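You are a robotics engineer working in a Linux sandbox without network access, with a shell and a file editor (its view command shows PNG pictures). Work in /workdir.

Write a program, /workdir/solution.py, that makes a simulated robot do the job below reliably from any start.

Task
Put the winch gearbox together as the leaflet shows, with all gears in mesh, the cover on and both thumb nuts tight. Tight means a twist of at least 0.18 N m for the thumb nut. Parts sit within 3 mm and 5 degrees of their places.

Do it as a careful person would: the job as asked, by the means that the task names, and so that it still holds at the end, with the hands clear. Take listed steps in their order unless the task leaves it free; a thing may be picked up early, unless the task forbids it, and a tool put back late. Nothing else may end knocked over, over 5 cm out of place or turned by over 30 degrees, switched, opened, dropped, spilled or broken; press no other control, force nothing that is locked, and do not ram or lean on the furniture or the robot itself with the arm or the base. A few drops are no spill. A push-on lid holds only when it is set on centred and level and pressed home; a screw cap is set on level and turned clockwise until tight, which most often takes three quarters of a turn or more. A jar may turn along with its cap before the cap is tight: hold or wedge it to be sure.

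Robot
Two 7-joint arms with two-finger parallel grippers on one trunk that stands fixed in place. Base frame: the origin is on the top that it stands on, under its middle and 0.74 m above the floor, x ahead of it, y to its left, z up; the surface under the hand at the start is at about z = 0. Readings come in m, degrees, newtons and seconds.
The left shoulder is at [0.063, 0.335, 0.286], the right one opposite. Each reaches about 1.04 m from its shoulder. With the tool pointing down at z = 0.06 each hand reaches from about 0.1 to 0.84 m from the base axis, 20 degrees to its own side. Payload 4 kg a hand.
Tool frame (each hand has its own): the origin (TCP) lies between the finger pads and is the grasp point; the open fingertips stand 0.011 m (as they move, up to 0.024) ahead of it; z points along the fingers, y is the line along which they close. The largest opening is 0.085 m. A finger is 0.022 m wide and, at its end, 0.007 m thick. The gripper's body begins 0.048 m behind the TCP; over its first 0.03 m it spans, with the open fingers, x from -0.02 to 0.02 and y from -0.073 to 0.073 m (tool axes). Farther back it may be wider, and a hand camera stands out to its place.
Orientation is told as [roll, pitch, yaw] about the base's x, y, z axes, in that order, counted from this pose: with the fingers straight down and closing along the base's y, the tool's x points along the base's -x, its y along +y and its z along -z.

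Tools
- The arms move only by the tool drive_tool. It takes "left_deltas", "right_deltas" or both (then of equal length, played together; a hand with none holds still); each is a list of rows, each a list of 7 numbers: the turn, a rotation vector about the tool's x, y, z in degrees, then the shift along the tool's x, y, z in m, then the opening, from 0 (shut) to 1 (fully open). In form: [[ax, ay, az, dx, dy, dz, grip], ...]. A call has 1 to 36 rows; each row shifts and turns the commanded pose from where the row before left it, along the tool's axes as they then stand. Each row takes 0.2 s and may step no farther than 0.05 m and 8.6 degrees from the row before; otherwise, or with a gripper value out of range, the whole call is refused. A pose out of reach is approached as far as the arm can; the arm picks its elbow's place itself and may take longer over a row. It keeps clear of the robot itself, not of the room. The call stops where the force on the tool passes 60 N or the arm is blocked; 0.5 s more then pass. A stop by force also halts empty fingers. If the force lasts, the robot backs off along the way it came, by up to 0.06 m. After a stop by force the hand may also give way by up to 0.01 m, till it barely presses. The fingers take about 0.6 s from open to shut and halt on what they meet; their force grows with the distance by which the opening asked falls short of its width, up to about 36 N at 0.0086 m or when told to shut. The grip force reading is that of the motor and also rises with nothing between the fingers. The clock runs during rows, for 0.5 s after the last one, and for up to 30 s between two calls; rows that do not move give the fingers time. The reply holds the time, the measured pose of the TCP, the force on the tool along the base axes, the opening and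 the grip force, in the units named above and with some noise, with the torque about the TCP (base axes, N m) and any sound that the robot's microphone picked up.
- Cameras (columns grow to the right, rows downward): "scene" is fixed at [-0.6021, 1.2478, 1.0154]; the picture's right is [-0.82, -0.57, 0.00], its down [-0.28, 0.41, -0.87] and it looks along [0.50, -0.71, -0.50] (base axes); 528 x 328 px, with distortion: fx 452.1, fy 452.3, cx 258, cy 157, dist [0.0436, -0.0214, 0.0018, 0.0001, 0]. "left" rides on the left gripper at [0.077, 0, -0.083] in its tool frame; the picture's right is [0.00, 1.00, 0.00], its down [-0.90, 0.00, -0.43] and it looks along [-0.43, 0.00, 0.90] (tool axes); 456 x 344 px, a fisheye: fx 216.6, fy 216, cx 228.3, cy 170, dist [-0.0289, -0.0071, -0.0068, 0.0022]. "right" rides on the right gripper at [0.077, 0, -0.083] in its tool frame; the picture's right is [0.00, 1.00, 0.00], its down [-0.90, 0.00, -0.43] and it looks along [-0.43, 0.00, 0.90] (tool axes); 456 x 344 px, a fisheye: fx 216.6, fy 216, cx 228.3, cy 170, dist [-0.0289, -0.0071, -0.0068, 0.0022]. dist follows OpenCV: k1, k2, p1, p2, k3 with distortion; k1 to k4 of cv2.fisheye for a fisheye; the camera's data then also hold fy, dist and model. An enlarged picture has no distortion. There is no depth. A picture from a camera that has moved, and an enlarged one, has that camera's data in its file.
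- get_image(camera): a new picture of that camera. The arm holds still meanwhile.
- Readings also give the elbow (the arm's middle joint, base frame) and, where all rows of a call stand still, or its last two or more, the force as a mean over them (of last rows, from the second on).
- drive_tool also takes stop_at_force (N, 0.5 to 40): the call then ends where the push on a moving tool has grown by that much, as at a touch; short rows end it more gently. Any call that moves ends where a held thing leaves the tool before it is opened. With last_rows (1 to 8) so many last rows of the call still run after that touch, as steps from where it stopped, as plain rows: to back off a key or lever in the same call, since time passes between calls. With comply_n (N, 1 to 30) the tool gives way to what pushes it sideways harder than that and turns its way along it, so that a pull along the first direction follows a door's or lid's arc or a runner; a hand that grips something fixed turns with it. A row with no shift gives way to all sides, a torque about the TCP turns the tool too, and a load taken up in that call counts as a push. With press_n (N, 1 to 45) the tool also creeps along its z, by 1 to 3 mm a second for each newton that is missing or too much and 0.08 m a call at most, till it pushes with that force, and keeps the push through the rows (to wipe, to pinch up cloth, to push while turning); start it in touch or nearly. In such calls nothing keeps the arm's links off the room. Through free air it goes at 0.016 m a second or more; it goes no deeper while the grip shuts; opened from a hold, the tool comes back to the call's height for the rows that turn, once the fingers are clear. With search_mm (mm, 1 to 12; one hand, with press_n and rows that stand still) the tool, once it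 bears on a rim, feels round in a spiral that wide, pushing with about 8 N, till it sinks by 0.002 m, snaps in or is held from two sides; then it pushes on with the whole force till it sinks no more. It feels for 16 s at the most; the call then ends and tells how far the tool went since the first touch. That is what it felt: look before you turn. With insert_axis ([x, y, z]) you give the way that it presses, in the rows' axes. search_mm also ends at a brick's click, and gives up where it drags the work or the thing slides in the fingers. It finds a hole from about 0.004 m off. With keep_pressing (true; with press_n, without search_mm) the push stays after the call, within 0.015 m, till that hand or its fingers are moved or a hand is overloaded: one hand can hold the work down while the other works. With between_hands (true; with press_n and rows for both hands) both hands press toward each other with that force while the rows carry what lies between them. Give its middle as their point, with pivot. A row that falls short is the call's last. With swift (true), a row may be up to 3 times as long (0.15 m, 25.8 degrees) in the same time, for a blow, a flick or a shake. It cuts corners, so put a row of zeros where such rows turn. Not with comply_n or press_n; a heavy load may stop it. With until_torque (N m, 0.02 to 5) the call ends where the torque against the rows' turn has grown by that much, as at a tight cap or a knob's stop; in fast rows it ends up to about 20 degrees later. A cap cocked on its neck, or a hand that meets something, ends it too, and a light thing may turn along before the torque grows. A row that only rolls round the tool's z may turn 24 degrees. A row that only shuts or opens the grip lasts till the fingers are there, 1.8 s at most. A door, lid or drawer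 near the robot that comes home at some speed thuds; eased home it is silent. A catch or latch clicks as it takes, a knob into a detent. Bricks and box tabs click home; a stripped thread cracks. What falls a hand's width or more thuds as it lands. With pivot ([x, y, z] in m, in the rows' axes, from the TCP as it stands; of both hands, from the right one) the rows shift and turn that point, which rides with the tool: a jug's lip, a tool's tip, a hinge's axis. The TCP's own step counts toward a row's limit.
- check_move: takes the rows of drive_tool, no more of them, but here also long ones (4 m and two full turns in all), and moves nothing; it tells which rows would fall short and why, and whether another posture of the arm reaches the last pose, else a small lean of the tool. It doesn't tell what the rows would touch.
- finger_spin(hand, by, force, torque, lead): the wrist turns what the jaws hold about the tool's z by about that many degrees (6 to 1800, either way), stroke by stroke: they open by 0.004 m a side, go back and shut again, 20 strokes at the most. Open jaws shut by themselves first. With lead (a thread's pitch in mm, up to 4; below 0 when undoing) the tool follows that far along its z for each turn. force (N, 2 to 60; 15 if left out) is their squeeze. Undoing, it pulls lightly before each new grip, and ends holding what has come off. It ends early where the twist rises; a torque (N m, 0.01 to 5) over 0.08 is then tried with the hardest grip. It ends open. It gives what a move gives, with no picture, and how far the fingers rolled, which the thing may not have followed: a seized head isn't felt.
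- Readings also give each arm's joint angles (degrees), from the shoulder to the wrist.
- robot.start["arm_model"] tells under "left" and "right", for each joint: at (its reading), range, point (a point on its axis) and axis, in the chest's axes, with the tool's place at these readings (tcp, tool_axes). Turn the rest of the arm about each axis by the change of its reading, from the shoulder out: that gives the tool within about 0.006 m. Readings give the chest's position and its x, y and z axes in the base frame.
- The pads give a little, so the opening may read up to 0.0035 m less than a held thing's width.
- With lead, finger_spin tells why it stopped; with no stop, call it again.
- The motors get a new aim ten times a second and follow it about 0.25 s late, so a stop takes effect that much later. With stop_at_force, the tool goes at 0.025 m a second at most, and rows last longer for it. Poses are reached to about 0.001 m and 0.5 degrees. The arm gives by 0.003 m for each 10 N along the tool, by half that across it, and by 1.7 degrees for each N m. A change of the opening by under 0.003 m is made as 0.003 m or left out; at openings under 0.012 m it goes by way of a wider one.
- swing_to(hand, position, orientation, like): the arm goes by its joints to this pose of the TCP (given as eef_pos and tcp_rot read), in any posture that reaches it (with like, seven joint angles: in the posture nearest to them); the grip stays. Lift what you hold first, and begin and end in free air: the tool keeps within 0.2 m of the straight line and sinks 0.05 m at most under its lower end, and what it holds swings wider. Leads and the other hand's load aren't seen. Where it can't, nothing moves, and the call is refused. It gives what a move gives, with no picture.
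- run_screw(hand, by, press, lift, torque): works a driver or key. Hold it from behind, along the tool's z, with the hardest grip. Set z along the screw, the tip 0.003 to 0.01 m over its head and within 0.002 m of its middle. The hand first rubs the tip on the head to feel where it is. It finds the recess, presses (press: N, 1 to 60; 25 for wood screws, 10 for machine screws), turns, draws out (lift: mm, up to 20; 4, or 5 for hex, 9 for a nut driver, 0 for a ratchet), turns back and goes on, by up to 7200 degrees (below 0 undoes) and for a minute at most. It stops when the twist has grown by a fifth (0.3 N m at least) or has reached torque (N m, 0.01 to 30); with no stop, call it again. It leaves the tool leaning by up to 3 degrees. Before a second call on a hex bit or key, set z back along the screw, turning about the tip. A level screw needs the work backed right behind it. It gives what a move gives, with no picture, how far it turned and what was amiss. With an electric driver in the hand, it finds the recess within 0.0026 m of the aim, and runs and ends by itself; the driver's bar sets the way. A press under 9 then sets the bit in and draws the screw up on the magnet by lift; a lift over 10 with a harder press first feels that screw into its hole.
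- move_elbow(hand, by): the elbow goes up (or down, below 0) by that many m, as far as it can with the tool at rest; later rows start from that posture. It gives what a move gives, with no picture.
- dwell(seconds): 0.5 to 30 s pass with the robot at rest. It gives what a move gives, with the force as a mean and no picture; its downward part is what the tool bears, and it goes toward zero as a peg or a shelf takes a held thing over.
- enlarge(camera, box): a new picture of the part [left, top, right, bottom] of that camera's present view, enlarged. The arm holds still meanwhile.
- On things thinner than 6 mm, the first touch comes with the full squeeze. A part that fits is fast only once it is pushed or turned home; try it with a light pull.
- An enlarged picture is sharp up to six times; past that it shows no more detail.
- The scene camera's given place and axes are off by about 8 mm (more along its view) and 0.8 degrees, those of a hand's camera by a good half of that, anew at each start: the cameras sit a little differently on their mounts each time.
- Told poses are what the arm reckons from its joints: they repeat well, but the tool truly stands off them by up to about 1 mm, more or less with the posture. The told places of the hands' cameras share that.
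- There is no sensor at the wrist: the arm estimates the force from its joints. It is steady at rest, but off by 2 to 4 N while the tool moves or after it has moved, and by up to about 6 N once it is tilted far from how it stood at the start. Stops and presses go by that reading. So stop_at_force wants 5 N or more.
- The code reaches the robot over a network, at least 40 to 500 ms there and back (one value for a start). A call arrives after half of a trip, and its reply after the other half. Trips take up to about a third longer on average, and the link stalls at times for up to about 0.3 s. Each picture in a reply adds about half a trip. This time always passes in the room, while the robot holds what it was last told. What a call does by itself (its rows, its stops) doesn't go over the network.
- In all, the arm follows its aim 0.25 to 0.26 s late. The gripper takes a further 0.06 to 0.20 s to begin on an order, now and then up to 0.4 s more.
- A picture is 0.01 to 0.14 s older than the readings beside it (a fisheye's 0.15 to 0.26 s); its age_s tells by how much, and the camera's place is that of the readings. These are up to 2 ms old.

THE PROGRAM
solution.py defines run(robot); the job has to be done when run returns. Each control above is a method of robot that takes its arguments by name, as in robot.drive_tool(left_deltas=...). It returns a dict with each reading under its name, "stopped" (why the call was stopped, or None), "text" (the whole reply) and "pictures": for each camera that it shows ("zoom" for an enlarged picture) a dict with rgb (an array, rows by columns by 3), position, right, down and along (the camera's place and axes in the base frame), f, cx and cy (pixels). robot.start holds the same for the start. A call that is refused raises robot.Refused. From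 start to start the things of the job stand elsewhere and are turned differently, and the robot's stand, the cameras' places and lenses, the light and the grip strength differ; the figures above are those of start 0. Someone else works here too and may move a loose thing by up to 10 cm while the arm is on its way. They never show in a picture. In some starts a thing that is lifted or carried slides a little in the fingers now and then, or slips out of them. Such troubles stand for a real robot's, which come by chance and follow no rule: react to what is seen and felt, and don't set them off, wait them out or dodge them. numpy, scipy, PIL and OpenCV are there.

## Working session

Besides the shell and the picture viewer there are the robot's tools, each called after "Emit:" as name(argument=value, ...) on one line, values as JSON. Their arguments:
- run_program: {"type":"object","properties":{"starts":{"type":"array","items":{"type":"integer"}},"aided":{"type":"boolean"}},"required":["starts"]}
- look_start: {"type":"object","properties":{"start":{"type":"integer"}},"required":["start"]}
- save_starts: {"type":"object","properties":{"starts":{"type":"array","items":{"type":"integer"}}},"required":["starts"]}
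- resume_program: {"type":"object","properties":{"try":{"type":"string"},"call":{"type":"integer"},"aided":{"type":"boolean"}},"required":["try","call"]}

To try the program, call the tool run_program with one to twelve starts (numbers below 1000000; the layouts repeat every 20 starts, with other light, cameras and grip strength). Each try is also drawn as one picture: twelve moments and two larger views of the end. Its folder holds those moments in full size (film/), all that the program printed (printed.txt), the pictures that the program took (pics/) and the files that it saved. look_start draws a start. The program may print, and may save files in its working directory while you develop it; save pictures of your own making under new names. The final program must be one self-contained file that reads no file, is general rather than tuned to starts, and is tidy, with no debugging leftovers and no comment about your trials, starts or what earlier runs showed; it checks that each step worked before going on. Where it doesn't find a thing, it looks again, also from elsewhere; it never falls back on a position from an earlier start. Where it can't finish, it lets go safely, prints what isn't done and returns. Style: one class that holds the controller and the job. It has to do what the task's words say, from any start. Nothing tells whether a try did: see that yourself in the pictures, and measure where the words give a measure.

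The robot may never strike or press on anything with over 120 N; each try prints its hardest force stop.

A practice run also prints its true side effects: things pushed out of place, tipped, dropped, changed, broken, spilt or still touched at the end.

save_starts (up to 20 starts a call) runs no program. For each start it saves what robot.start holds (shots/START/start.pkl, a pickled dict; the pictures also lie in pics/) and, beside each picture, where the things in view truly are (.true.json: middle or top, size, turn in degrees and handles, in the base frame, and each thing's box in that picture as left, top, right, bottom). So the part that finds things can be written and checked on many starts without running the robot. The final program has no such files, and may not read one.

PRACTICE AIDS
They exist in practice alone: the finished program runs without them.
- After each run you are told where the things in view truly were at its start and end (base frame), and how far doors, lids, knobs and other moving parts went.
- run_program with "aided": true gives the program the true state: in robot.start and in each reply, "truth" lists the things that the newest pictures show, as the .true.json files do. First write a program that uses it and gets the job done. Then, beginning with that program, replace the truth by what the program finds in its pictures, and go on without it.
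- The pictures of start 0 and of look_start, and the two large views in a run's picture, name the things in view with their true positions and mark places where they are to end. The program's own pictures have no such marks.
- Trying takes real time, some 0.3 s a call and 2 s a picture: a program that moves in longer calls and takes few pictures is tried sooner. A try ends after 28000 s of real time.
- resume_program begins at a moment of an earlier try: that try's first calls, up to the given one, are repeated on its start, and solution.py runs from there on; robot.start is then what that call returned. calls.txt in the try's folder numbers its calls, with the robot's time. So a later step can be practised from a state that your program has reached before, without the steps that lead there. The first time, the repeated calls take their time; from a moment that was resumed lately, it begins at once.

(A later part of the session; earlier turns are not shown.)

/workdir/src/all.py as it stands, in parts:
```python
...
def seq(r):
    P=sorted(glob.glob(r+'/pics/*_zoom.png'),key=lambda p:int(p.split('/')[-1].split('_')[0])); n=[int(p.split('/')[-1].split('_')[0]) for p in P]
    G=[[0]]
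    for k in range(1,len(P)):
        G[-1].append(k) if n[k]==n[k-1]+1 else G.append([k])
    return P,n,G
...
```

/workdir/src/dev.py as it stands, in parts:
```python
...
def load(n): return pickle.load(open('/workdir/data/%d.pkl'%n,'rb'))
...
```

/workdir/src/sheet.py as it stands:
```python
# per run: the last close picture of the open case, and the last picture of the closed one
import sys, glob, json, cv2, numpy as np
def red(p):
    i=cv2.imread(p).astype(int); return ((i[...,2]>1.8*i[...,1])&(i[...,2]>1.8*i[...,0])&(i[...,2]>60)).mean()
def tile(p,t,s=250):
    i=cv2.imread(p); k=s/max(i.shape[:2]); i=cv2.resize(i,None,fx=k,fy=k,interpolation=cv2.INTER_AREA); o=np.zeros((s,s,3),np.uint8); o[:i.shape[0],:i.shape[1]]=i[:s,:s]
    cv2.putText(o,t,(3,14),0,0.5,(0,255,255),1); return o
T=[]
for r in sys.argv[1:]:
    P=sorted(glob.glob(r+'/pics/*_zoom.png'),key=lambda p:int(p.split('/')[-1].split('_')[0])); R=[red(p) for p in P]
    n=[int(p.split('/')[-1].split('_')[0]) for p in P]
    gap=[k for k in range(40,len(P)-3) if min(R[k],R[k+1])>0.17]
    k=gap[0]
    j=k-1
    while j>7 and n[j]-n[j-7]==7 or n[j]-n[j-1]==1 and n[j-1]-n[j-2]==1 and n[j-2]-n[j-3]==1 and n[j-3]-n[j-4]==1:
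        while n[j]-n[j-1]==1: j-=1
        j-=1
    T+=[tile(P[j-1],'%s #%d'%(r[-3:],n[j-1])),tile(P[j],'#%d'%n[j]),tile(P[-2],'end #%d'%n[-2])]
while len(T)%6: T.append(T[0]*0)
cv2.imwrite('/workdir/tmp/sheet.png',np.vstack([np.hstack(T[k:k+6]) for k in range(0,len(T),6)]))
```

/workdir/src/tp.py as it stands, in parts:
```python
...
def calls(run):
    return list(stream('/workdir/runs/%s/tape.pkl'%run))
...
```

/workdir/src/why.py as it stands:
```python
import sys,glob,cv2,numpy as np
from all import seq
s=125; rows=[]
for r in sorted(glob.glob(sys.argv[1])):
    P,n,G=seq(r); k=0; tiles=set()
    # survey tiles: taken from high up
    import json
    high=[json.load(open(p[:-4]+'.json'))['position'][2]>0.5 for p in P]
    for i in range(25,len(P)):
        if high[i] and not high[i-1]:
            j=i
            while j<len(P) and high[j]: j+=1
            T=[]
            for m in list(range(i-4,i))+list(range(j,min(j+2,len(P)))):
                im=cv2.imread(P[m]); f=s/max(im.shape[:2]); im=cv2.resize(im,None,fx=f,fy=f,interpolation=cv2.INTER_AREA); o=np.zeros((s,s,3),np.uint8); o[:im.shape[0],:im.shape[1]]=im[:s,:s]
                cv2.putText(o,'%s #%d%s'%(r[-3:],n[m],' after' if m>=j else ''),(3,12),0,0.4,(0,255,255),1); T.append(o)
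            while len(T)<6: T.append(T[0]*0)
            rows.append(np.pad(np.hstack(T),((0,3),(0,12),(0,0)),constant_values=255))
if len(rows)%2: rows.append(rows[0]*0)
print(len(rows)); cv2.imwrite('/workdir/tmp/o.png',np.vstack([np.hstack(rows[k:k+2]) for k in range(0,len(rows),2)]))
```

View /workdir/tmp/o.png

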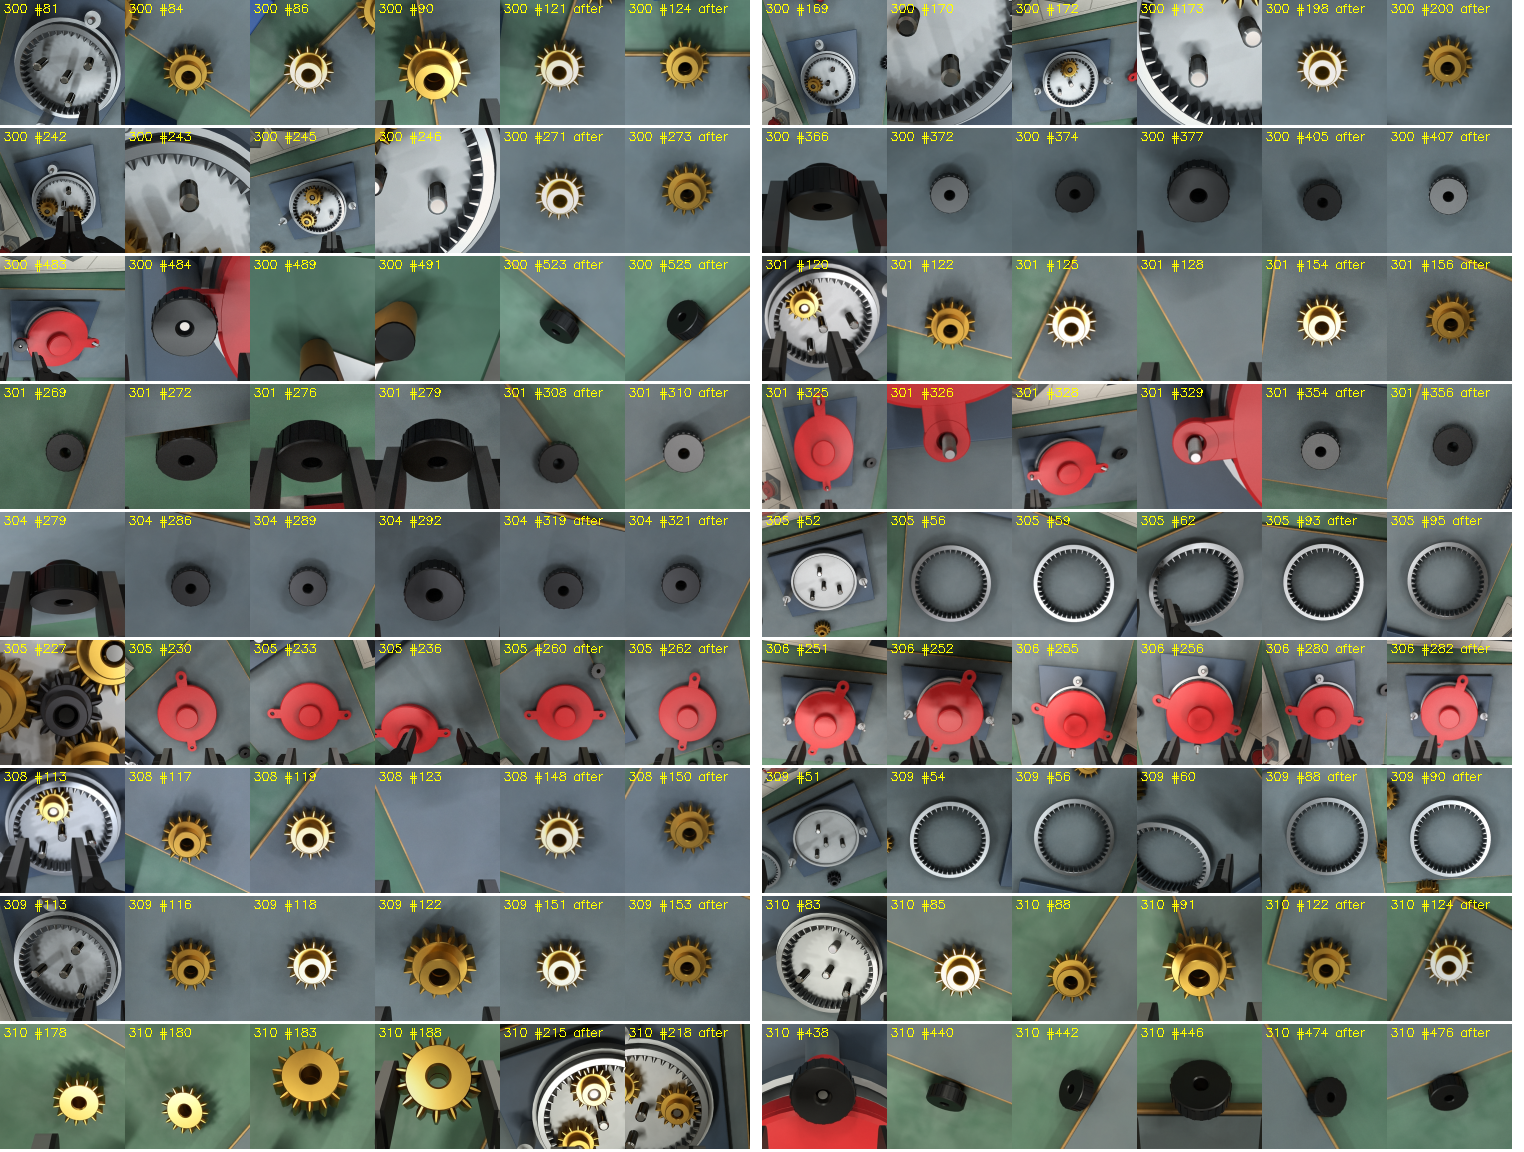

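Emit:
run_program(starts=[311,312,313,314,315,316,317,318,339,331,336,338], aided=false)

```text
start 311: the program ran to its end; ended at 808 s after 417 calls; force stops 0; side effects: none; picture: runs/031_start311/film.png
truly, at the start (base frame, m): ring gear middle [0.307, 0.2, 0.02], turned -76.0 degrees; sun gear middle [0.128, 0.075, 0.026], turned 131.0 degrees; planet gear middle [0.279, 0.344, 0.026], turned 41.0 degrees; planet gear middle [0.192, 0.366, 0.026], turned -111.0 degrees; planet gear middle [0.117, 0.201, 0.022], turned 153.0 degrees; gear cover middle [0.256, -0.232, 0.029], turned 99.0 degrees; thumb nut middle [0.172, -0.018, 0.02], turned 24.0 degrees; thumb nut middle [0.096, -0.158, 0.008], turned 101.0 degrees; winch leaflet middle [0.515, -0.032, 0.133], turned -89.0 degrees; ignition coil box middle [0.252, 0.475, 0.028], turned -84.0 degrees; disc sander plug middle [0.75, 0.142, 0.2], turned 180.0 degrees; winch gear case middle [0.292, 0.0, 0.051], turned -90.0 degrees; brake cylinder middle [0.152, 0.47, 0.023], turned -102.0 degrees; winch board middle [0.262, 0.0, 0.006], turned -90.0 degrees; disc sander cord middle [0.797, 0.174, 0.148]; cordless polisher middle [0.85, -0.101, 0.294], turned -180.0 degrees
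truly, at the end (base frame, m): ring gear middle [0.292, 0.0, 0.048], turned -104.0 degrees; sun gear middle [0.292, 0.001, 0.054], turned -177.0 degrees; planet gear middle [0.326, 0.0, 0.054], turned -98.0 degrees; planet gear middle [0.276, 0.03, 0.054], turned -2.0 degrees; planet gear middle [0.276, -0.029, 0.054], turned 70.0 degrees; gear cover middle [0.292, 0.0, 0.074], turned -90.0 degrees; thumb nut middle [0.292, 0.077, 0.083], turned 31.0 degrees; thumb nut middle [0.292, -0.077, 0.083], turned 161.0 degrees; red tape gun middle [0.265, -0.475, 0.029], turned 0.0 degrees; ignition coil box middle [0.252, 0.475, 0.028], turned -84.0 degrees; brake cylinder middle [0.152, 0.47, 0.023], turned -102.0 degrees

start 312: the program ran to its end; ended at 855 s after 380 calls; force stops 0; side effects: none; picture: runs/031_start312/film.png
truly, at the start (base frame, m): ring gear middle [0.357, 0.05, 0.02], turned -76.0 degrees; sun gear middle [0.197, 0.207, 0.026], turned 98.0 degrees; planet gear middle [0.348, 0.202, 0.026], turned 116.0 degrees; planet gear middle [0.28, 0.188, 0.026], turned 64.0 degrees; planet gear middle [0.179, -0.192, 0.026], turned -2.0 degrees; gear cover middle [0.347, -0.422, 0.029], turned -171.0 degrees; thumb nut middle [0.183, -0.326, 0.02], turned -141.0 degrees; thumb nut middle [0.205, -0.486, 0.02], turned -154.0 degrees; winch leaflet middle [0.567, -0.072, 0.133], turned -89.0 degrees; red tape gun middle [0.315, -0.625, 0.029], turned 0.0 degrees; winch gear case middle [0.342, -0.15, 0.051], turned -90.0 degrees; cordless polisher trigger middle [0.9, -0.282, 0.308], slid to -0.0 (shut 0.0, open 0.006); cordless polisher middle [0.9, -0.251, 0.294], turned -180.0 degrees; winch board middle [0.312, -0.15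, 0.006], turned -90.0 degrees; ignition coil box middle [0.302, 0.325, 0.028], turned -84.0 degrees; battery pack middle [0.9, -0.25, 0.172], turned -180.0 degrees
truly, at the end (base frame, m): ring gear middle [0.342, -0.15, 0.048], turned -100.0 degrees; sun gear middle [0.342, -0.15, 0.054], turned 24.0 degrees; planet gear middle [0.325, -0.121, 0.054], turned 172.0 degrees; planet gear middle [0.326, -0.179, 0.054], turned 28.0 degrees; planet gear middle [0.376, -0.15, 0.054], turned 78.0 degrees; gear cover middle [0.342, -0.15, 0.074], turned -91.0 degrees; thumb nut middle [0.342, -0.073, 0.083], turned -120.0 degrees; thumb nut middle [0.342, -0.227, 0.083], turned -105.0 degrees; red tape gun middle [0.315, -0.625, 0.029], turned 0.0 degrees; ignition coil box middle [0.302, 0.325, 0.028], turned -84.0 degrees; brake cylinder middle [0.202, 0.32, 0.023], turned -102.0 degrees
truly, parts that move: cordless polisher trigger slides from 0 (shut) to 6 (open) mm: -0 at the start, -0 to -0 on the way, -0 at the end

start 313: the program ran to its end; ended at 879 s after 485 calls; force stops 0; side effects: none; picture: runs/031_start313/film.png
truly, at the start (base frame, m): ring gear middle [0.371, 0.039, 0.02], turned -87.0 degrees; sun gear middle [0.158, -0.215, 0.014], turned 137.0 degrees; planet gear middle [0.322, 0.167, 0.026], turned -138.0 degrees; planet gear middle [0.251, 0.17, 0.026], turned -68.0 degrees; planet gear middle [0.157, 0.126, 0.02], turned 129.0 degrees; gear cover middle [0.357, -0.402, 0.029], turned -99.0 degrees; thumb nut middle [0.18, -0.146, 0.02], turned -24.0 degrees; thumb nut middle [0.162, -0.408, 0.008], turned 88.0 degrees; winch leaflet middle [0.567, -0.121, 0.133], turned -91.0 degrees; winch gear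 case middle [0.342, -0.15, 0.051], turned -90.0 degrees; winch board middle [0.312, -0.15, 0.006], turned -90.0 degrees; ignition coil box middle [0.302, 0.325, 0.028], turned -84.0 degrees; brake cylinder middle [0.202, 0.32, 0.023], turned -102.0 degrees; disc sander plug middle [0.8, -0.008, 0.2], turned 180.0 degrees
truly, at the end (base frame, m): ring gear middle [0.342, -0.151, 0.048], turned -99.0 degrees; sun gear middle [0.341, -0.15, 0.054], turned 165.0 degrees; planet gear middle [0.375, -0.15, 0.054], turned 156.0 degrees; planet gear middle [0.325, -0.121, 0.054], turned -39.0 degrees; planet gear middle [0.324, -0.18, 0.054], turned -178.0 degrees; gear cover middle [0.342, -0.151, 0.074], turned -90.0 degrees; thumb nut middle [0.341, -0.073, 0.083], turned -28.0 degrees; thumb nut middle [0.341, -0.227, 0.083], turned 89.0 degrees; red tape gun middle [0.315, -0.625, 0.029], turned 0.0 degrees; ignition coil box middle [0.302, 0.325, 0.028], turned -84.0 degrees; brake cylinder middle [0.202, 0.32, 0.023], turned -102.0 degrees

start 314: the program ran to its end; ended at 766 s after 370 calls; force stops 0; side effects: none; picture: runs/031_start314/film.png
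truly, at the start (base frame, m): ring gear middle [0.363, 0.061, 0.02], turned -5.0 degrees; sun gear middle [0.184, -0.259, 0.026], turned 134.0 degrees; planet gear middle [0.264, 0.169, 0.026], turned -16.0 degrees; planet gear middle [0.343, 0.232, 0.021], turned 112.0 degrees; planet gear middle [0.232, 0.085, 0.026], turned -16.0 degrees; gear cover middle [0.366, -0.399, 0.029], turned 91.0 degrees; thumb nut middle [0.222, -0.055, 0.02], turned -169.0 degrees; thumb nut middle [0.236, -0.34, 0.02], turned -57.0 degrees; winch leaflet middle [0.563, -0.273, 0.133], turned -90.0 degrees; winch gear case middle [0.342, -0.15, 0.051], turned -90.0 degrees; ignition coil box middle [0.302, 0.325, 0.028], turned -84.0 degrees; winch board middle [0.312, -0.15, 0.006], turned -90.0 degrees; brake cylinder middle [0.202, 0.32, 0.023], turned -102.0 degrees; disc sander plug middle [0.8, -0.008, 0.2], turned 180.0 degrees
truly, at the end (base frame, m): ring gear middle [0.343, -0.15, 0.048], turned -13.0 degrees; sun gear middle [0.342, -0.149, 0.054], turned 105.0 degrees; planet gear middle [0.326, -0.12, 0.054], turned -38.0 degrees; planet gear middle [0.325, -0.179, 0.054], turned -13.0 degrees; planet gear middle [0.376, -0.15, 0.054], turned -59.0 degrees; gear cover middle [0.343, -0.149, 0.074], turned 90.0 degrees; thumb nut middle [0.342, -0.073, 0.083], turned 152.0 degrees; thumb nut middle [0.342, -0.227, 0.083], turned -107.0 degrees; red tape gun middle [0.315, -0.625, 0.029], turned 0.0 degrees; ignition coil box middle [0.302, 0.325, 0.028], turned -84.0 degrees; brake cylinder middle [0.202, 0.32, 0.023], turned -102.0 degrees; winch leaflet middle [0.563, -0.273, 0.133], turned -90.0 degrees

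start 315: the program ran to its end; ended at 827 s after 450 calls; force stops 0; side effects: none; picture: runs/031_start315/film.png
truly, at the start (base frame, m): ring gear middle [0.357, 0.05, 0.02], turned -76.0 degrees; sun gear middle [0.161, 0.134, 0.019], turned 16.0 degrees; planet gear middle [0.341, 0.19, 0.026], turned -6.0 degrees; planet gear middle [0.277, 0.16, 0.026], turned -53.0 degrees; planet gear middle [0.141, -0.216, 0.014], turned -56.0 degrees; gear cover middle [0.306, -0.408, 0.029], turned 162.0 degrees; thumb nut middle [0.22, -0.085, 0.02], turned 31.0 degrees; thumb nut middle [0.213, -0.134, 0.02], turned -178.0 degrees; winch leaflet middle [0.564, -0.18, 0.133], turned -90.0 degrees; winch gear case middle [0.342, -0.15, 0.051], turned -90.0 degrees; winch board middle [0.312, -0.15, 0.006], turned -90.0 degrees; ignition coil box middle [0.302, 0.325, 0.028], turned -84.0 degrees; brake cylinder middle [0.202, 0.32, 0.023], turned -102.0 degrees; cordless polisher middle [0.9, -0.251, 0.294], turned -180.0 degrees; battery pack middle [0.9, -0.25, 0.172], turned -180.0 degrees
truly, at the end (base frame, m): ring gear middle [0.342, -0.15, 0.048], turned -90.0 degrees; sun gear middle [0.342, -0.15, 0.054], turned -109.0 degrees; planet gear middle [0.325, -0.12, 0.054], turned -36.0 degrees; planet gear middle [0.325, -0.179, 0.054], turned -130.0 degrees; planet gear middle [0.376, -0.15, 0.054], turned -155.0 degrees; gear cover middle [0.342, -0.149, 0.074], turned 90.0 degrees; thumb nut middle [0.342, -0.227, 0.083], turned -30.0 degrees; thumb nut middle [0.342, -0.073, 0.083], turned 151.0 degrees; red tape gun middle [0.315, -0.625, 0.029], turned 0.0 degrees; ignition coil box middle [0.302, 0.325, 0.028], turned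 -84.0 degrees; brake cylinder middle [0.202, 0.32, 0.023], turned -102.0 degrees

start 316: the program ran to its end; ended at 799 s after 394 calls; force stops 0; side effects: none; picture: runs/031_start316/film.png
truly, at the start (base frame, m): ring gear middle [0.288, 0.058, 0.02], turned -10.0 degrees; sun gear middle [0.092, -0.224, 0.014], turned -110.0 degrees; planet gear middle [0.371, 0.173, 0.026], turned 71.0 degrees; planet gear middle [0.264, 0.198, 0.026], turned -168.0 degrees; planet gear middle [0.129, -0.1, 0.026], turned 30.0 degrees; gear cover middle [0.287, -0.417, 0.029], turned -77.0 degrees; thumb nut middle [0.159, -0.262, 0.02], turned 162.0 degrees; thumb nut middle [0.161, -0.335, 0.02], turned 121.0 degrees; disc sander plug middle [0.75, -0.008, 0.2], turned 180.0 degrees; disc sander cord middle [0.797, 0.024, 0.148]; winch leaflet middle [0.529, -0.149, 0.133], turned -91.0 degrees; cordless polisher anvil middle [0.85, -0.351, 0.353], turned to -0.0 degrees (shut 0.0, open 360.0); cordless polisher trigger middle [0.85, -0.282, 0.308], slid to -0.0 (shut 0.0, open 0.006); cordless polisher middle [0.85, -0.251, 0.294], turned -180.0 degrees; red tape gun middle [0.265, -0.625, 0.029], turned 0.0 degrees; winch gear case middle [0.292, -0.15, 0.051], turned -90.0 degrees
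truly, at the end (base frame, m): ring gear middle [0.292, -0.15, 0.048], turned -34.0 degrees; planet gear middle [0.275, -0.12, 0.054], turned -166.0 degrees; planet gear middle [0.326, -0.15, 0.054], turned 144.0 degrees; gear cover middle [0.293, -0.149, 0.074], turned -90.0 degrees; thumb nut middle [0.292, -0.072, 0.083], turned 121.0 degrees; thumb nut middle [0.292, -0.226, 0.083], turned 98.0 degrees; red tape gun middle [0.265, -0.625, 0.029], turned 0.0 degrees; ignition coil box middle [0.252, 0.325, 0.028], turned -84.0 degrees; brake cylinder middle [0.152, 0.32, 0.023], turned -102.0 degrees
truly, parts that move: cordless polisher anvil turns from 0 (shut) to 360 (open) degrees: -0 at the start, -0 to -0 on the way, -0 at the end; cordless polisher trigger slides from 0 (shut) to 6 (open) mm: -0 at the start, -0 to -0 on the way, -0 at the end

start 317: the program ran to its end; ended at 788 s after 399 calls; force stops 0; side effects: none; picture: runs/031_start317/film.png
truly, at the start (base frame, m): ring gear middle [0.357, 0.15, 0.02], turned -76.0 degrees; sun gear middle [0.197, 0.277, 0.026], turned 127.0 degrees; planet gear middle [0.422, 0.307, 0.026], turned 83.0 degrees; planet gear middle [0.273, 0.271, 0.026], turned -98.0 degrees; planet gear middle [0.165, 0.038, 0.021], turned 82.0 degrees; gear cover middle [0.312, -0.294, 0.029], turned 119.0 degrees; thumb nut middle [0.207, -0.108, 0.02], turned -174.0 degrees; thumb nut middle [0.166, -0.232, 0.01], turned 117.0 degrees; winch gear case middle [0.342, -0.05, 0.051], turned -90.0 degrees; winch leaflet middle [0.571, -0.049, 0.133], turned -93.0 degrees; ignition coil box middle [0.302, 0.425, 0.028], turned -84.0 degrees; winch board middle [0.312, -0.05, 0.006],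 turned -90.0 degrees; disc sander plug middle [0.8, 0.092, 0.2], turned 180.0 degrees; brake cylinder middle [0.202, 0.42, 0.023], turned -102.0 degrees
truly, at the end (base frame, m): ring gear middle [0.342, -0.051, 0.048], turned -102.0 degrees; sun gear middle [0.342, -0.05, 0.054], turned 56.0 degrees; planet gear middle [0.325, -0.021, 0.054], turned -166.0 degrees; planet gear middle [0.376, -0.05, 0.054], turned 122.0 degrees; planet gear middle [0.325, -0.079, 0.054], turned -45.0 degrees; gear cover middle [0.342, -0.05, 0.074], turned 90.0 degrees; thumb nut middle [0.342, 0.027, 0.083], turned -179.0 degrees; thumb nut middle [0.342, -0.127, 0.083], turned 86.0 degrees; red tape gun middle [0.315, -0.525, 0.029], turned 0.0 degrees; ignition coil box middle [0.302, 0.425, 0.028], turned -84.0 degrees; brake cylinder middle [0.202, 0.42, 0.023], turned -102.0 degrees

start 318: the program ran to its end; ended at 916 s after 476 calls; force stops 0; side effects: none; picture: runs/031_start318/film.png
truly, at the start (base frame, m): ring gear middle [0.307, 0.0, 0.02], turned -76.0 degrees; sun gear middle [0.138, -0.269, 0.026], turned -29.0 degrees; planet gear middle [0.334, 0.182, 0.021], turned 163.0 degrees; planet gear middle [0.223, 0.182, 0.021], turned 144.0 degrees; planet gear middle [0.104, 0.061, 0.019], turned 113.0 degrees; gear cover middle [0.275, -0.432, 0.029], turned -97.0 degrees; thumb nut middle [0.094, -0.162, 0.008], turned 136.0 degrees; thumb nut middle [0.09, -0.434, 0.008], turned -77.0 degrees; winch leaflet middle [0.528, -0.234, 0.133], turned -93.0 degrees; ignition coil box middle [0.252, 0.275, 0.028], turned -84.0 degrees; winch gear case middle [0.292, -0.2, 0.051], turned -90.0 degrees; disc sander plug middle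 [0.75, -0.058, 0.2], turned 180.0 degrees; winch board middle [0.262, -0.2, 0.006], turned -90.0 degrees; disc sander cord middle [0.797, -0.026, 0.148]; brake cylinder middle [0.152, 0.27, 0.023], turned -102.0 degrees
truly, at the end (base frame, m): ring gear middle [0.292, -0.2, 0.048], turned -100.0 degrees; sun gear middle [0.292, -0.199, 0.054], turned 17.0 degrees; planet gear middle [0.275, -0.17, 0.054], turned 106.0 degrees; planet gear middle [0.326, -0.2, 0.054], turned 33.0 degrees; planet gear middle [0.275, -0.229, 0.054], turned 154.0 degrees; gear cover middle [0.293, -0.2, 0.074], turned -90.0 degrees; thumb nut middle [0.292, -0.277, 0.083], turned -94.0 degrees; thumb nut middle [0.292, -0.123, 0.083], turned 3.0 degrees; red tape gun middle [0.265, -0.675, 0.029], turned 0.0 degrees; ignition coil box middle [0.252, 0.275, 0.028], turned -84.0 degrees; winch leaflet middle [0.528, -0.234, 0.133], turned -93.0 degrees; brake cylinder middle [0.152, 0.27, 0.023], turned -102.0 degrees

start 339: the program ran to its end; ended at 1006 s after 460 calls; force stops 0; side effects: none; picture: runs/031_start339/film.png
truly, at the start (base frame, m): ring gear middle [0.357, 0.05, 0.02], turned -76.0 degrees; sun gear middle [0.178, -0.029, 0.026], turned 163.0 degrees; planet gear middle [0.403, 0.23, 0.022], turned 104.0 degrees; planet gear middle [0.304, 0.206, 0.026], turned 84.0 degrees; planet gear middle [0.184, 0.167, 0.026], turned -47.0 degrees; gear cover middle [0.29, -0.404, 0.029], turned 5.0 degrees; thumb nut middle [0.154, -0.298, 0.008], turned 81.0 degrees; thumb nut middle [0.186, -0.237, 0.02], turned -40.0 degrees; winch leaflet middle [0.573, -0.173, 0.133], turned -87.0 degrees; winch gear case middle [0.342, -0.15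, 0.051], turned -90.0 degrees; ignition coil box middle [0.302, 0.325, 0.028], turned -84.0 degrees; winch board middle [0.312, -0.15, 0.006], turned -90.0 degrees; brake cylinder middle [0.202, 0.32, 0.023], turned -102.0 degrees; disc sander plug middle [0.8, -0.008, 0.2], turned 180.0 degrees
truly, at the end (base frame, m): ring gear middle [0.342, -0.149, 0.048], turned -100.0 degrees; sun gear middle [0.342, -0.149, 0.054], turned 108.0 degrees; planet gear middle [0.326, -0.178, 0.054], turned 33.0 degrees; planet gear middle [0.376, -0.149, 0.054], turned 56.0 degrees; planet gear middle [0.326, -0.12, 0.054], turned -64.0 degrees; gear cover middle [0.342, -0.149, 0.074], turned 89.0 degrees; thumb nut middle [0.342, -0.226, 0.083], turned 69.0 degrees; thumb nut middle [0.342, -0.072, 0.083], turned -113.0 degrees; red tape gun middle [0.315, -0.625, 0.029], turned 0.0 degrees; ignition coil box middle [0.302, 0.325, 0.028], turned -84.0 degrees; brake cylinder middle [0.202, 0.32, 0.023], turned -102.0 degrees

start 331: the program ran to its end; ended at 999 s after 418 calls; force stops 0; side effects: none; picture: runs/031_start331/film.png
truly, at the start (base frame, m): ring gear middle [0.307, 0.2, 0.02], turned -76.0 degrees; sun gear middle [0.128, 0.075, 0.026], turned 131.0 degrees; planet gear middle [0.279, 0.344, 0.026], turned 41.0 degrees; planet gear middle [0.192, 0.366, 0.026], turned -111.0 degrees; planet gear middle [0.117, 0.201, 0.022], turned 153.0 degrees; gear cover middle [0.256, -0.232, 0.029], turned 99.0 degrees; thumb nut middle [0.172, -0.018, 0.02], turned 24.0 degrees; thumb nut middle [0.096, -0.158, 0.008], turned 101.0 degrees; winch leaflet middle [0.515, -0.032, 0.133], turned -89.0 degrees; winch gear case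 middle [0.292, 0.0, 0.051], turned -90.0 degrees; disc sander plug middle [0.75, 0.142, 0.2], turned 180.0 degrees; winch board middle [0.262, 0.0, 0.006], turned -90.0 degrees; ignition coil box middle [0.252, 0.475, 0.028], turned -84.0 degrees; disc sander cord middle [0.797, 0.174, 0.148]; brake cylinder middle [0.152, 0.47, 0.023], turned -102.0 degrees; cordless polisher middle [0.85, -0.101, 0.294], turned -180.0 degrees
truly, at the end (base frame, m): ring gear middle [0.292, 0.0, 0.048], turned -113.0 degrees; sun gear middle [0.292, 0.0, 0.054], turned 68.0 degrees; planet gear middle [0.326, 0.0, 0.054], turned -124.0 degrees; planet gear middle [0.275, 0.029, 0.054], turned -152.0 degrees; planet gear middle [0.275, -0.03, 0.054], turned -173.0 degrees; gear cover middle [0.293, 0.0, 0.074], turned 90.0 degrees; thumb nut middle [0.292, 0.077, 0.083], turned 31.0 degrees; thumb nut middle [0.292, -0.077, 0.083], turned 161.0 degrees; red tape gun middle [0.265, -0.475, 0.029], turned 0.0 degrees; ignition coil box middle [0.252, 0.475, 0.028], turned -84.0 degrees; brake cylinder middle [0.152, 0.47, 0.023], turned -102.0 degrees

start 336: the program ran to its end; ended at 800 s after 394 calls; force stops 0; side effects: none; picture: runs/031_start336/film.png
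truly, at the start (base frame, m): ring gear middle [0.288, 0.058, 0.02], turned -10.0 degrees; sun gear middle [0.092, -0.224, 0.014], turned -110.0 degrees; planet gear middle [0.371, 0.173, 0.026], turned 71.0 degrees; planet gear middle [0.264, 0.198, 0.026], turned -168.0 degrees; planet gear middle [0.129, -0.1, 0.026], turned 30.0 degrees; gear cover middle [0.287, -0.417, 0.029], turned -77.0 degrees; thumb nut middle [0.159, -0.262, 0.02], turned 162.0 degrees; thumb nut middle [0.161, -0.335, 0.02], turned 121.0 degrees; winch leaflet middle [0.529, -0.149, 0.133], turned -91.0 degrees; disc sander plug middle [0.75, -0.008, 0.2], turned 180.0 degrees; winch gear case middle [0.292, -0.15, 0.051], turned -90.0 degrees; cordless polisher trigger middle [0.85, -0.282, 0.308], slid to -0.0 (shut 0.0, open 0.006); winch board middle [0.262, -0.15, 0.006], turned -90.0 degrees; cordless polisher middle [0.85, -0.251, 0.294], turned -180.0 degrees; disc sander cord middle [0.797, 0.024, 0.148]; battery pack middle [0.85, -0.25, 0.172], turned -180.0 degrees
truly, at the end (base frame, m): ring gear middle [0.292, -0.15, 0.048], turned -30.0 degrees; sun gear middle [0.291, -0.15, 0.054], turned -165.0 degrees; planet gear middle [0.275, -0.121, 0.054], turned -109.0 degrees; planet gear middle [0.275, -0.179, 0.054], turned 108.0 degrees; planet gear middle [0.326, -0.151, 0.054], turned -62.0 degrees; gear cover middle [0.292, -0.15, 0.074], turned -90.0 degrees; thumb nut middle [0.292, -0.073, 0.083], turned -150.0 degrees; thumb nut middle [0.291, -0.227, 0.083], turned 109.0 degrees; red tape gun middle [0.265, -0.625, 0.029], turned 0.0 degrees; ignition coil box middle [0.252, 0.325, 0.028], turned -84.0 degrees; brake cylinder middle [0.152, 0.32, 0.023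], turned -102.0 degrees
truly, parts that move: cordless polisher trigger slides from 0 (shut) to 6 (open) mm: -0 at the start, -0 to -0 on the way, -0 at the end

start 338: the program ran to its end; ended at 1073 s after 551 calls; force stops 0; side effects: none; picture: runs/031_start338/film.png
truly, at the start (base frame, m): ring gear middle [0.307, 0.0, 0.02], turned -76.0 degrees; sun gear middle [0.138, -0.269, 0.026], turned -29.0 degrees; planet gear middle [0.334, 0.182, 0.021], turned 163.0 degrees; planet gear middle [0.223, 0.182, 0.021], turned 144.0 degrees; planet gear middle [0.104, 0.061, 0.019], turned 113.0 degrees; gear cover middle [0.275, -0.432, 0.029], turned -97.0 degrees; thumb nut middle [0.094, -0.162, 0.008], turned 136.0 degrees; thumb nut middle [0.09, -0.434, 0.008], turned -77.0 degrees; winch leaflet middle [0.528, -0.234, 0.133], turned -93.0 degrees; winch gear case middle [0.292, -0.2, 0.051], turned -90.0 degrees; disc sander plug middle [0.75, -0.058, 0.2], turned 180.0 degrees; winch board middle [0.262, -0.2, 0.006], turned -90.0 degrees; ignition coil box middle [0.252, 0.275, 0.028], turned -84.0 degrees; disc sander cord middle [0.797, -0.026, 0.148]
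truly, at the end (base frame, m): ring gear middle [0.292, -0.2, 0.048], turned -100.0 degrees; sun gear middle [0.292, -0.2, 0.054], turned -42.0 degrees; planet gear middle [0.326, -0.2, 0.054], turned 105.0 degrees; planet gear middle [0.275, -0.229, 0.054], turned 58.0 degrees; planet gear middle [0.275, -0.171, 0.054], turned 130.0 degrees; gear cover middle [0.292, -0.2, 0.074], turned -91.0 degrees; thumb nut middle [0.292, -0.277, 0.083], turned -167.0 degrees; thumb nut middle [0.292, -0.123, 0.083], turned 6.0 degrees; red tape gun middle [0.265, -0.675, 0.029], turned 0.0 degrees; ignition coil box middle [0.252, 0.275, 0.028], turned -84.0 degrees; winch leaflet middle [0.528, -0.234, 0.133], turned -93.0 degrees; brake cylinder middle [0.152, 0.27, 0.023], turned -102.0 degrees; winch gear case middle [0.292, -0.2, 0.051], turned -90.0 degrees
```

```bash
cd /workdir; cmp solution.py src/main.py && cmp solution.py runs/031_start316/solution.py && cmp solution.py runs/030_start300/solution.py && echo "same program in both batches"; for r in runs/031_*; do echo "$r: $(cat $r/printed.txt)"; done; python3 src/sheet.py runs/031_*; cd src && python3 why.py '../runs/031_*'
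```

```text
same program in both batches
runs/031_start311: 
runs/031_start312: 
runs/031_start313: 
runs/031_start314: 
runs/031_start315: 
runs/031_start316: 
runs/031_start317: 
runs/031_start318: 
runs/031_start331: 
runs/031_start336: 
runs/031_start338: 
runs/031_start339: 
14
```

View /workdir/tmp/sheet.png

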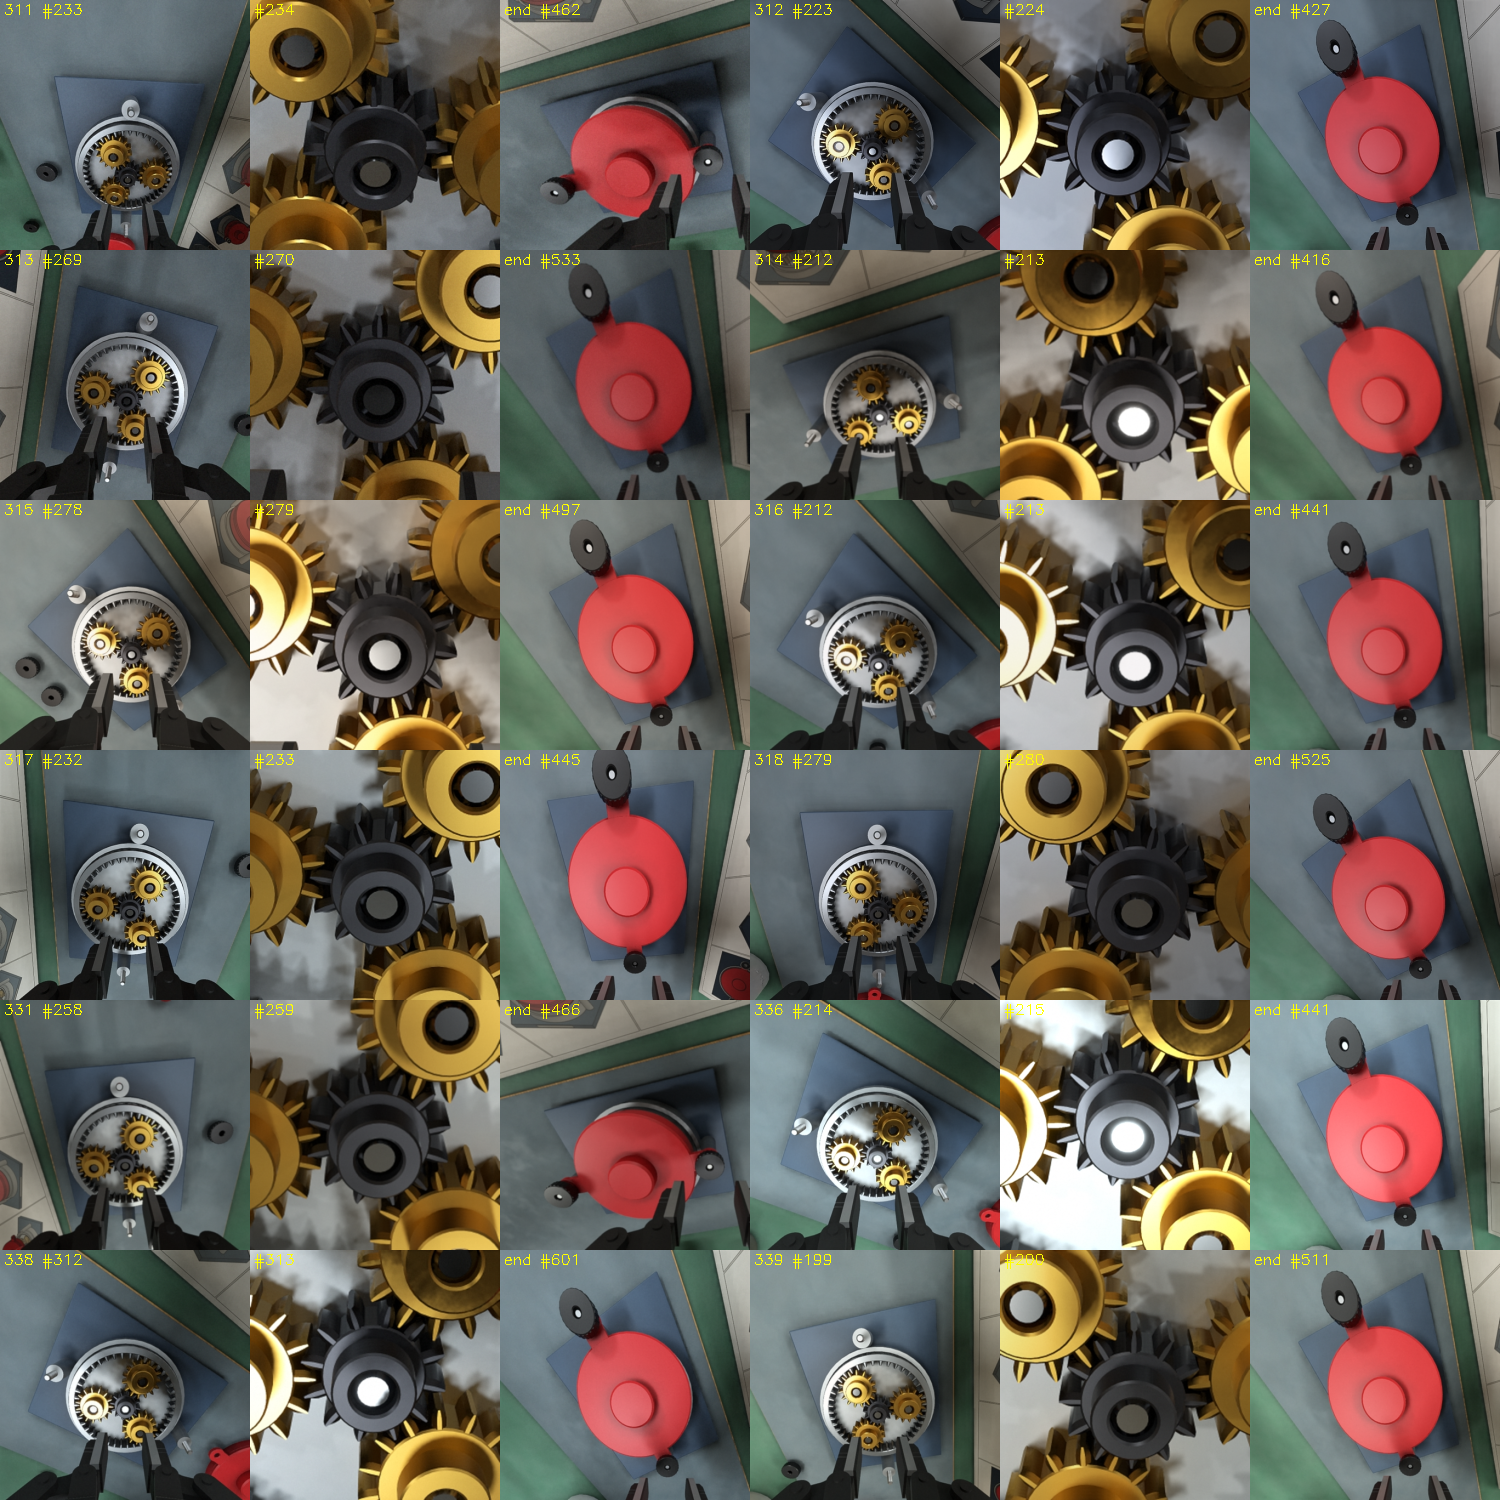

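View /workdir/tmp/o.png

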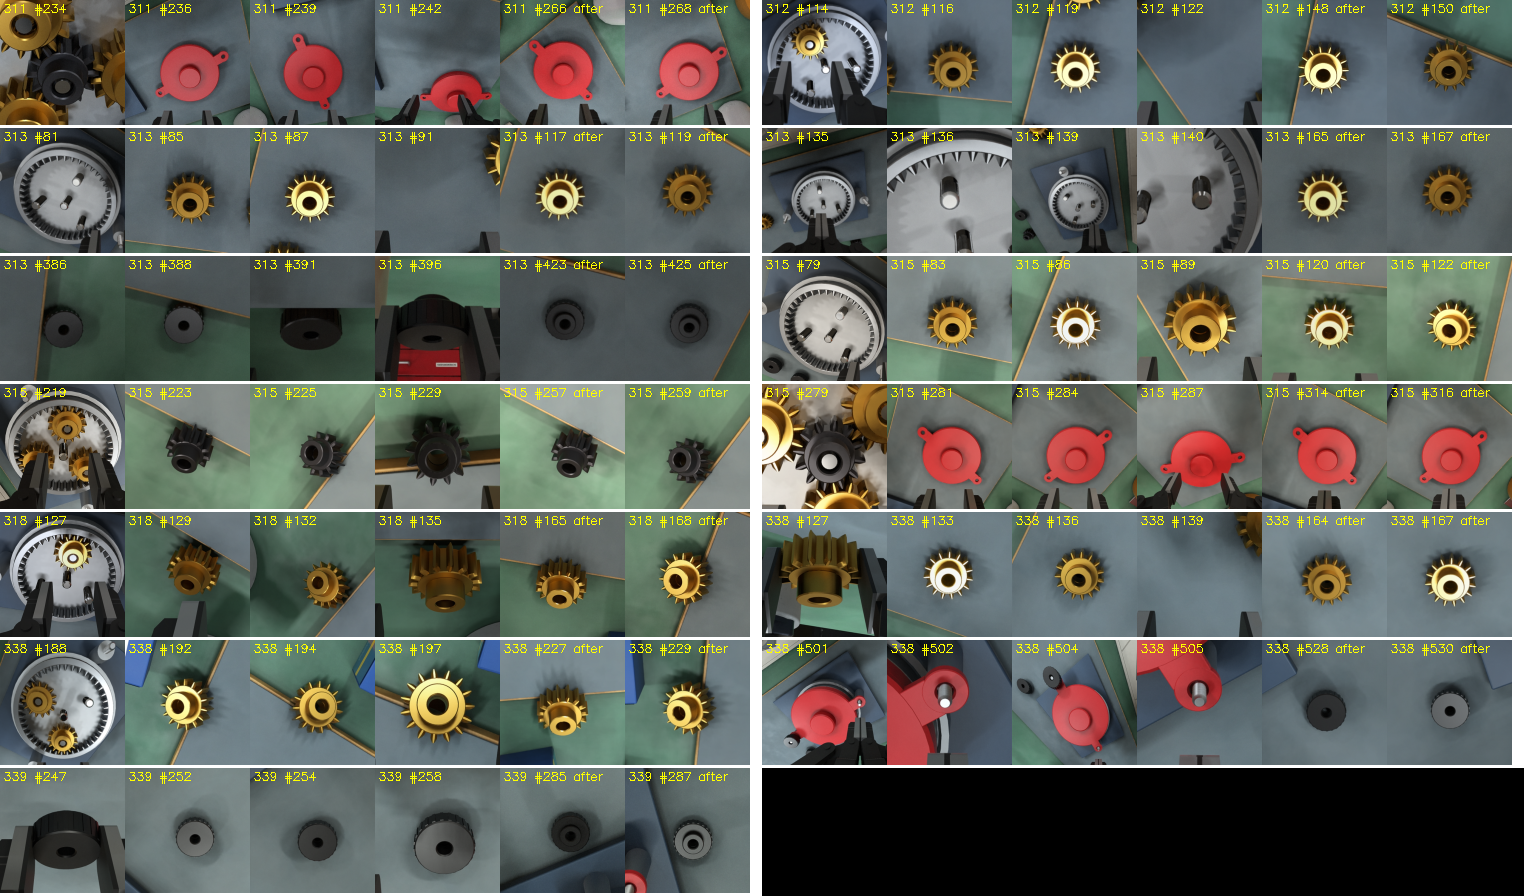

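```bash
cd /workdir/src && python3 - <<'E'
import glob,json,os
from all import seq
for r in sorted(glob.glob('../runs/03[01]_*')):
    P,n,G=seq(r); calls=[l.split() for l in open(r+'/calls.txt') if l.split() and l.split()[0].isdigit()]
    enl=[i for i,c in enumerate(calls) if c[-1]=='enlarge']
    assert len(enl)==len(P),(r,len(enl),len(P))
    Z=[json.load(open(p[:-4]+'.json'))['position'][2] for p in P]
    for i in range(25,len(P)):
        if Z[i]>0.5 and Z[i-1]<=0.5:
            T=[float(c[1]) for c in calls[enl[i-1]:enl[i]]]
            print(r[-3:],'#%d'%n[i-1],'cam z %.2f'%Z[i-1],[(c[-1][:5],round(b-a,1)) for c,a,b in zip(calls[enl[i-1]+1:enl[i]],T,T[1:])])
E
```

```text
300 #90 cam z 0.18 [('drive', 3.5), ('drive', 1.2), ('drive', 1.7), ('drive', 3.4), ('drive', 2.6)]
300 #173 cam z 0.25 [('drive', 4.6), ('drive', 3.0)]
300 #246 cam z 0.25 [('drive', 4.8), ('drive', 2.8)]
300 #377 cam z 0.17 [('drive', 3.5), ('drive', 1.2), ('drive', 3.3), ('drive', 3.0), ('drive', 2.6)]
300 #491 cam z 0.31 [('drive', 5.8), ('drive', 3.0)]
301 #128 cam z 0.17 [('drive', 4.1), ('drive', 2.8)]
301 #279 cam z 0.13 [('drive', 3.9), ('drive', 3.4), ('check', 0.9), ('drive', 4.6), ('drive', 3.7), ('drive', 3.3)]
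301 #329 cam z 0.25 [('drive', 4.9), ('drive', 3.1)]
304 #292 cam z 0.17 [('drive', 3.7), ('drive', 1.8), ('drive', 2.5), ('drive', 2.7), ('drive', 2.8)]
305 #62 cam z 0.17 [('drive', 3.4), ('drive', 1.2), ('drive', 1.9), ('drive', 3.7), ('drive', 2.6)]
305 #236 cam z 0.18 [('drive', 3.4), ('drive', 3.0)]
306 #256 cam z 0.25 [('drive', 4.6), ('drive', 2.7)]
308 #123 cam z 0.17 [('drive', 3.6), ('drive', 2.7)]
309 #60 cam z 0.17 [('drive', 5.1), ('swing', 2.7), ('drive', 2.6)]
309 #122 cam z 0.18 [('drive', 3.6), ('drive', 1.3), ('drive', 1.8), ('drive', 4.1), ('drive', 3.1)]
310 #91 cam z 0.18 [('drive', 3.8), ('drive', 1.2), ('drive', 2.3), ('drive', 5.8), ('drive', 2.8)]
310 #188 cam z 0.26 [('check', 0.7), ('drive', 5.5), ('drive', 5.2), ('drive', 3.2)]
310 #446 cam z 0.17 [('drive', 3.7), ('drive', 1.9), ('drive', 2.0), ('drive', 6.6), ('swing', 6.7), ('drive', 3.0)]
311 #242 cam z 0.17 [('drive', 4.0), ('drive', 2.6)]
312 #122 cam z 0.18 [('drive', 4.6), ('drive', 2.9)]
313 #91 cam z 0.18 [('drive', 4.1), ('drive', 2.6)]
313 #140 cam z 0.25 [('drive', 3.6), ('drive', 3.0)]
313 #396 cam z 0.18 [('check', 1.0), ('drive', 1.8), ('drive', 3.0), ('swing', 2.4), ('drive', 2.8)]
315 #89 cam z 0.18 [('drive', 3.6), ('drive', 1.3), ('drive', 1.8), ('drive', 3.9), ('drive', 2.6)]
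315 #229 cam z 0.15 [('drive', 3.6), ('drive', 1.2), ('drive', 1.8), ('drive', 6.5), ('drive', 3.0)]
315 #287 cam z 0.18 [('drive', 3.6), ('drive', 1.7), ('drive', 1.9), ('drive', 3.3), ('drive', 2.9)]
318 #135 cam z 0.14 [('drive', 3.4), ('drive', 1.6), ('drive', 2.4), ('drive', 5.2), ('swing', 2.6), ('drive', 2.6)]
338 #139 cam z 0.18 [('drive', 5.3), ('drive', 2.7)]
338 #197 cam z 0.17 [('drive', 3.5), ('drive', 1.6), ('drive', 1.9), ('drive', 6.0), ('swing', 3.3), ('drive', 3.1)]
338 #505 cam z 0.25 [('drive', 2.9), ('drive', 2.8)]
339 #258 cam z 0.17 [('drive', 3.8), ('drive', 1.9), ('drive', 2.3), ('drive', 3.6), ('drive', 2.8)]
```

```bash
cd /workdir/src && python3 all.py ../runs/030_start306 194 320 150 ../tmp/o.png
```

```text
(no output)
```

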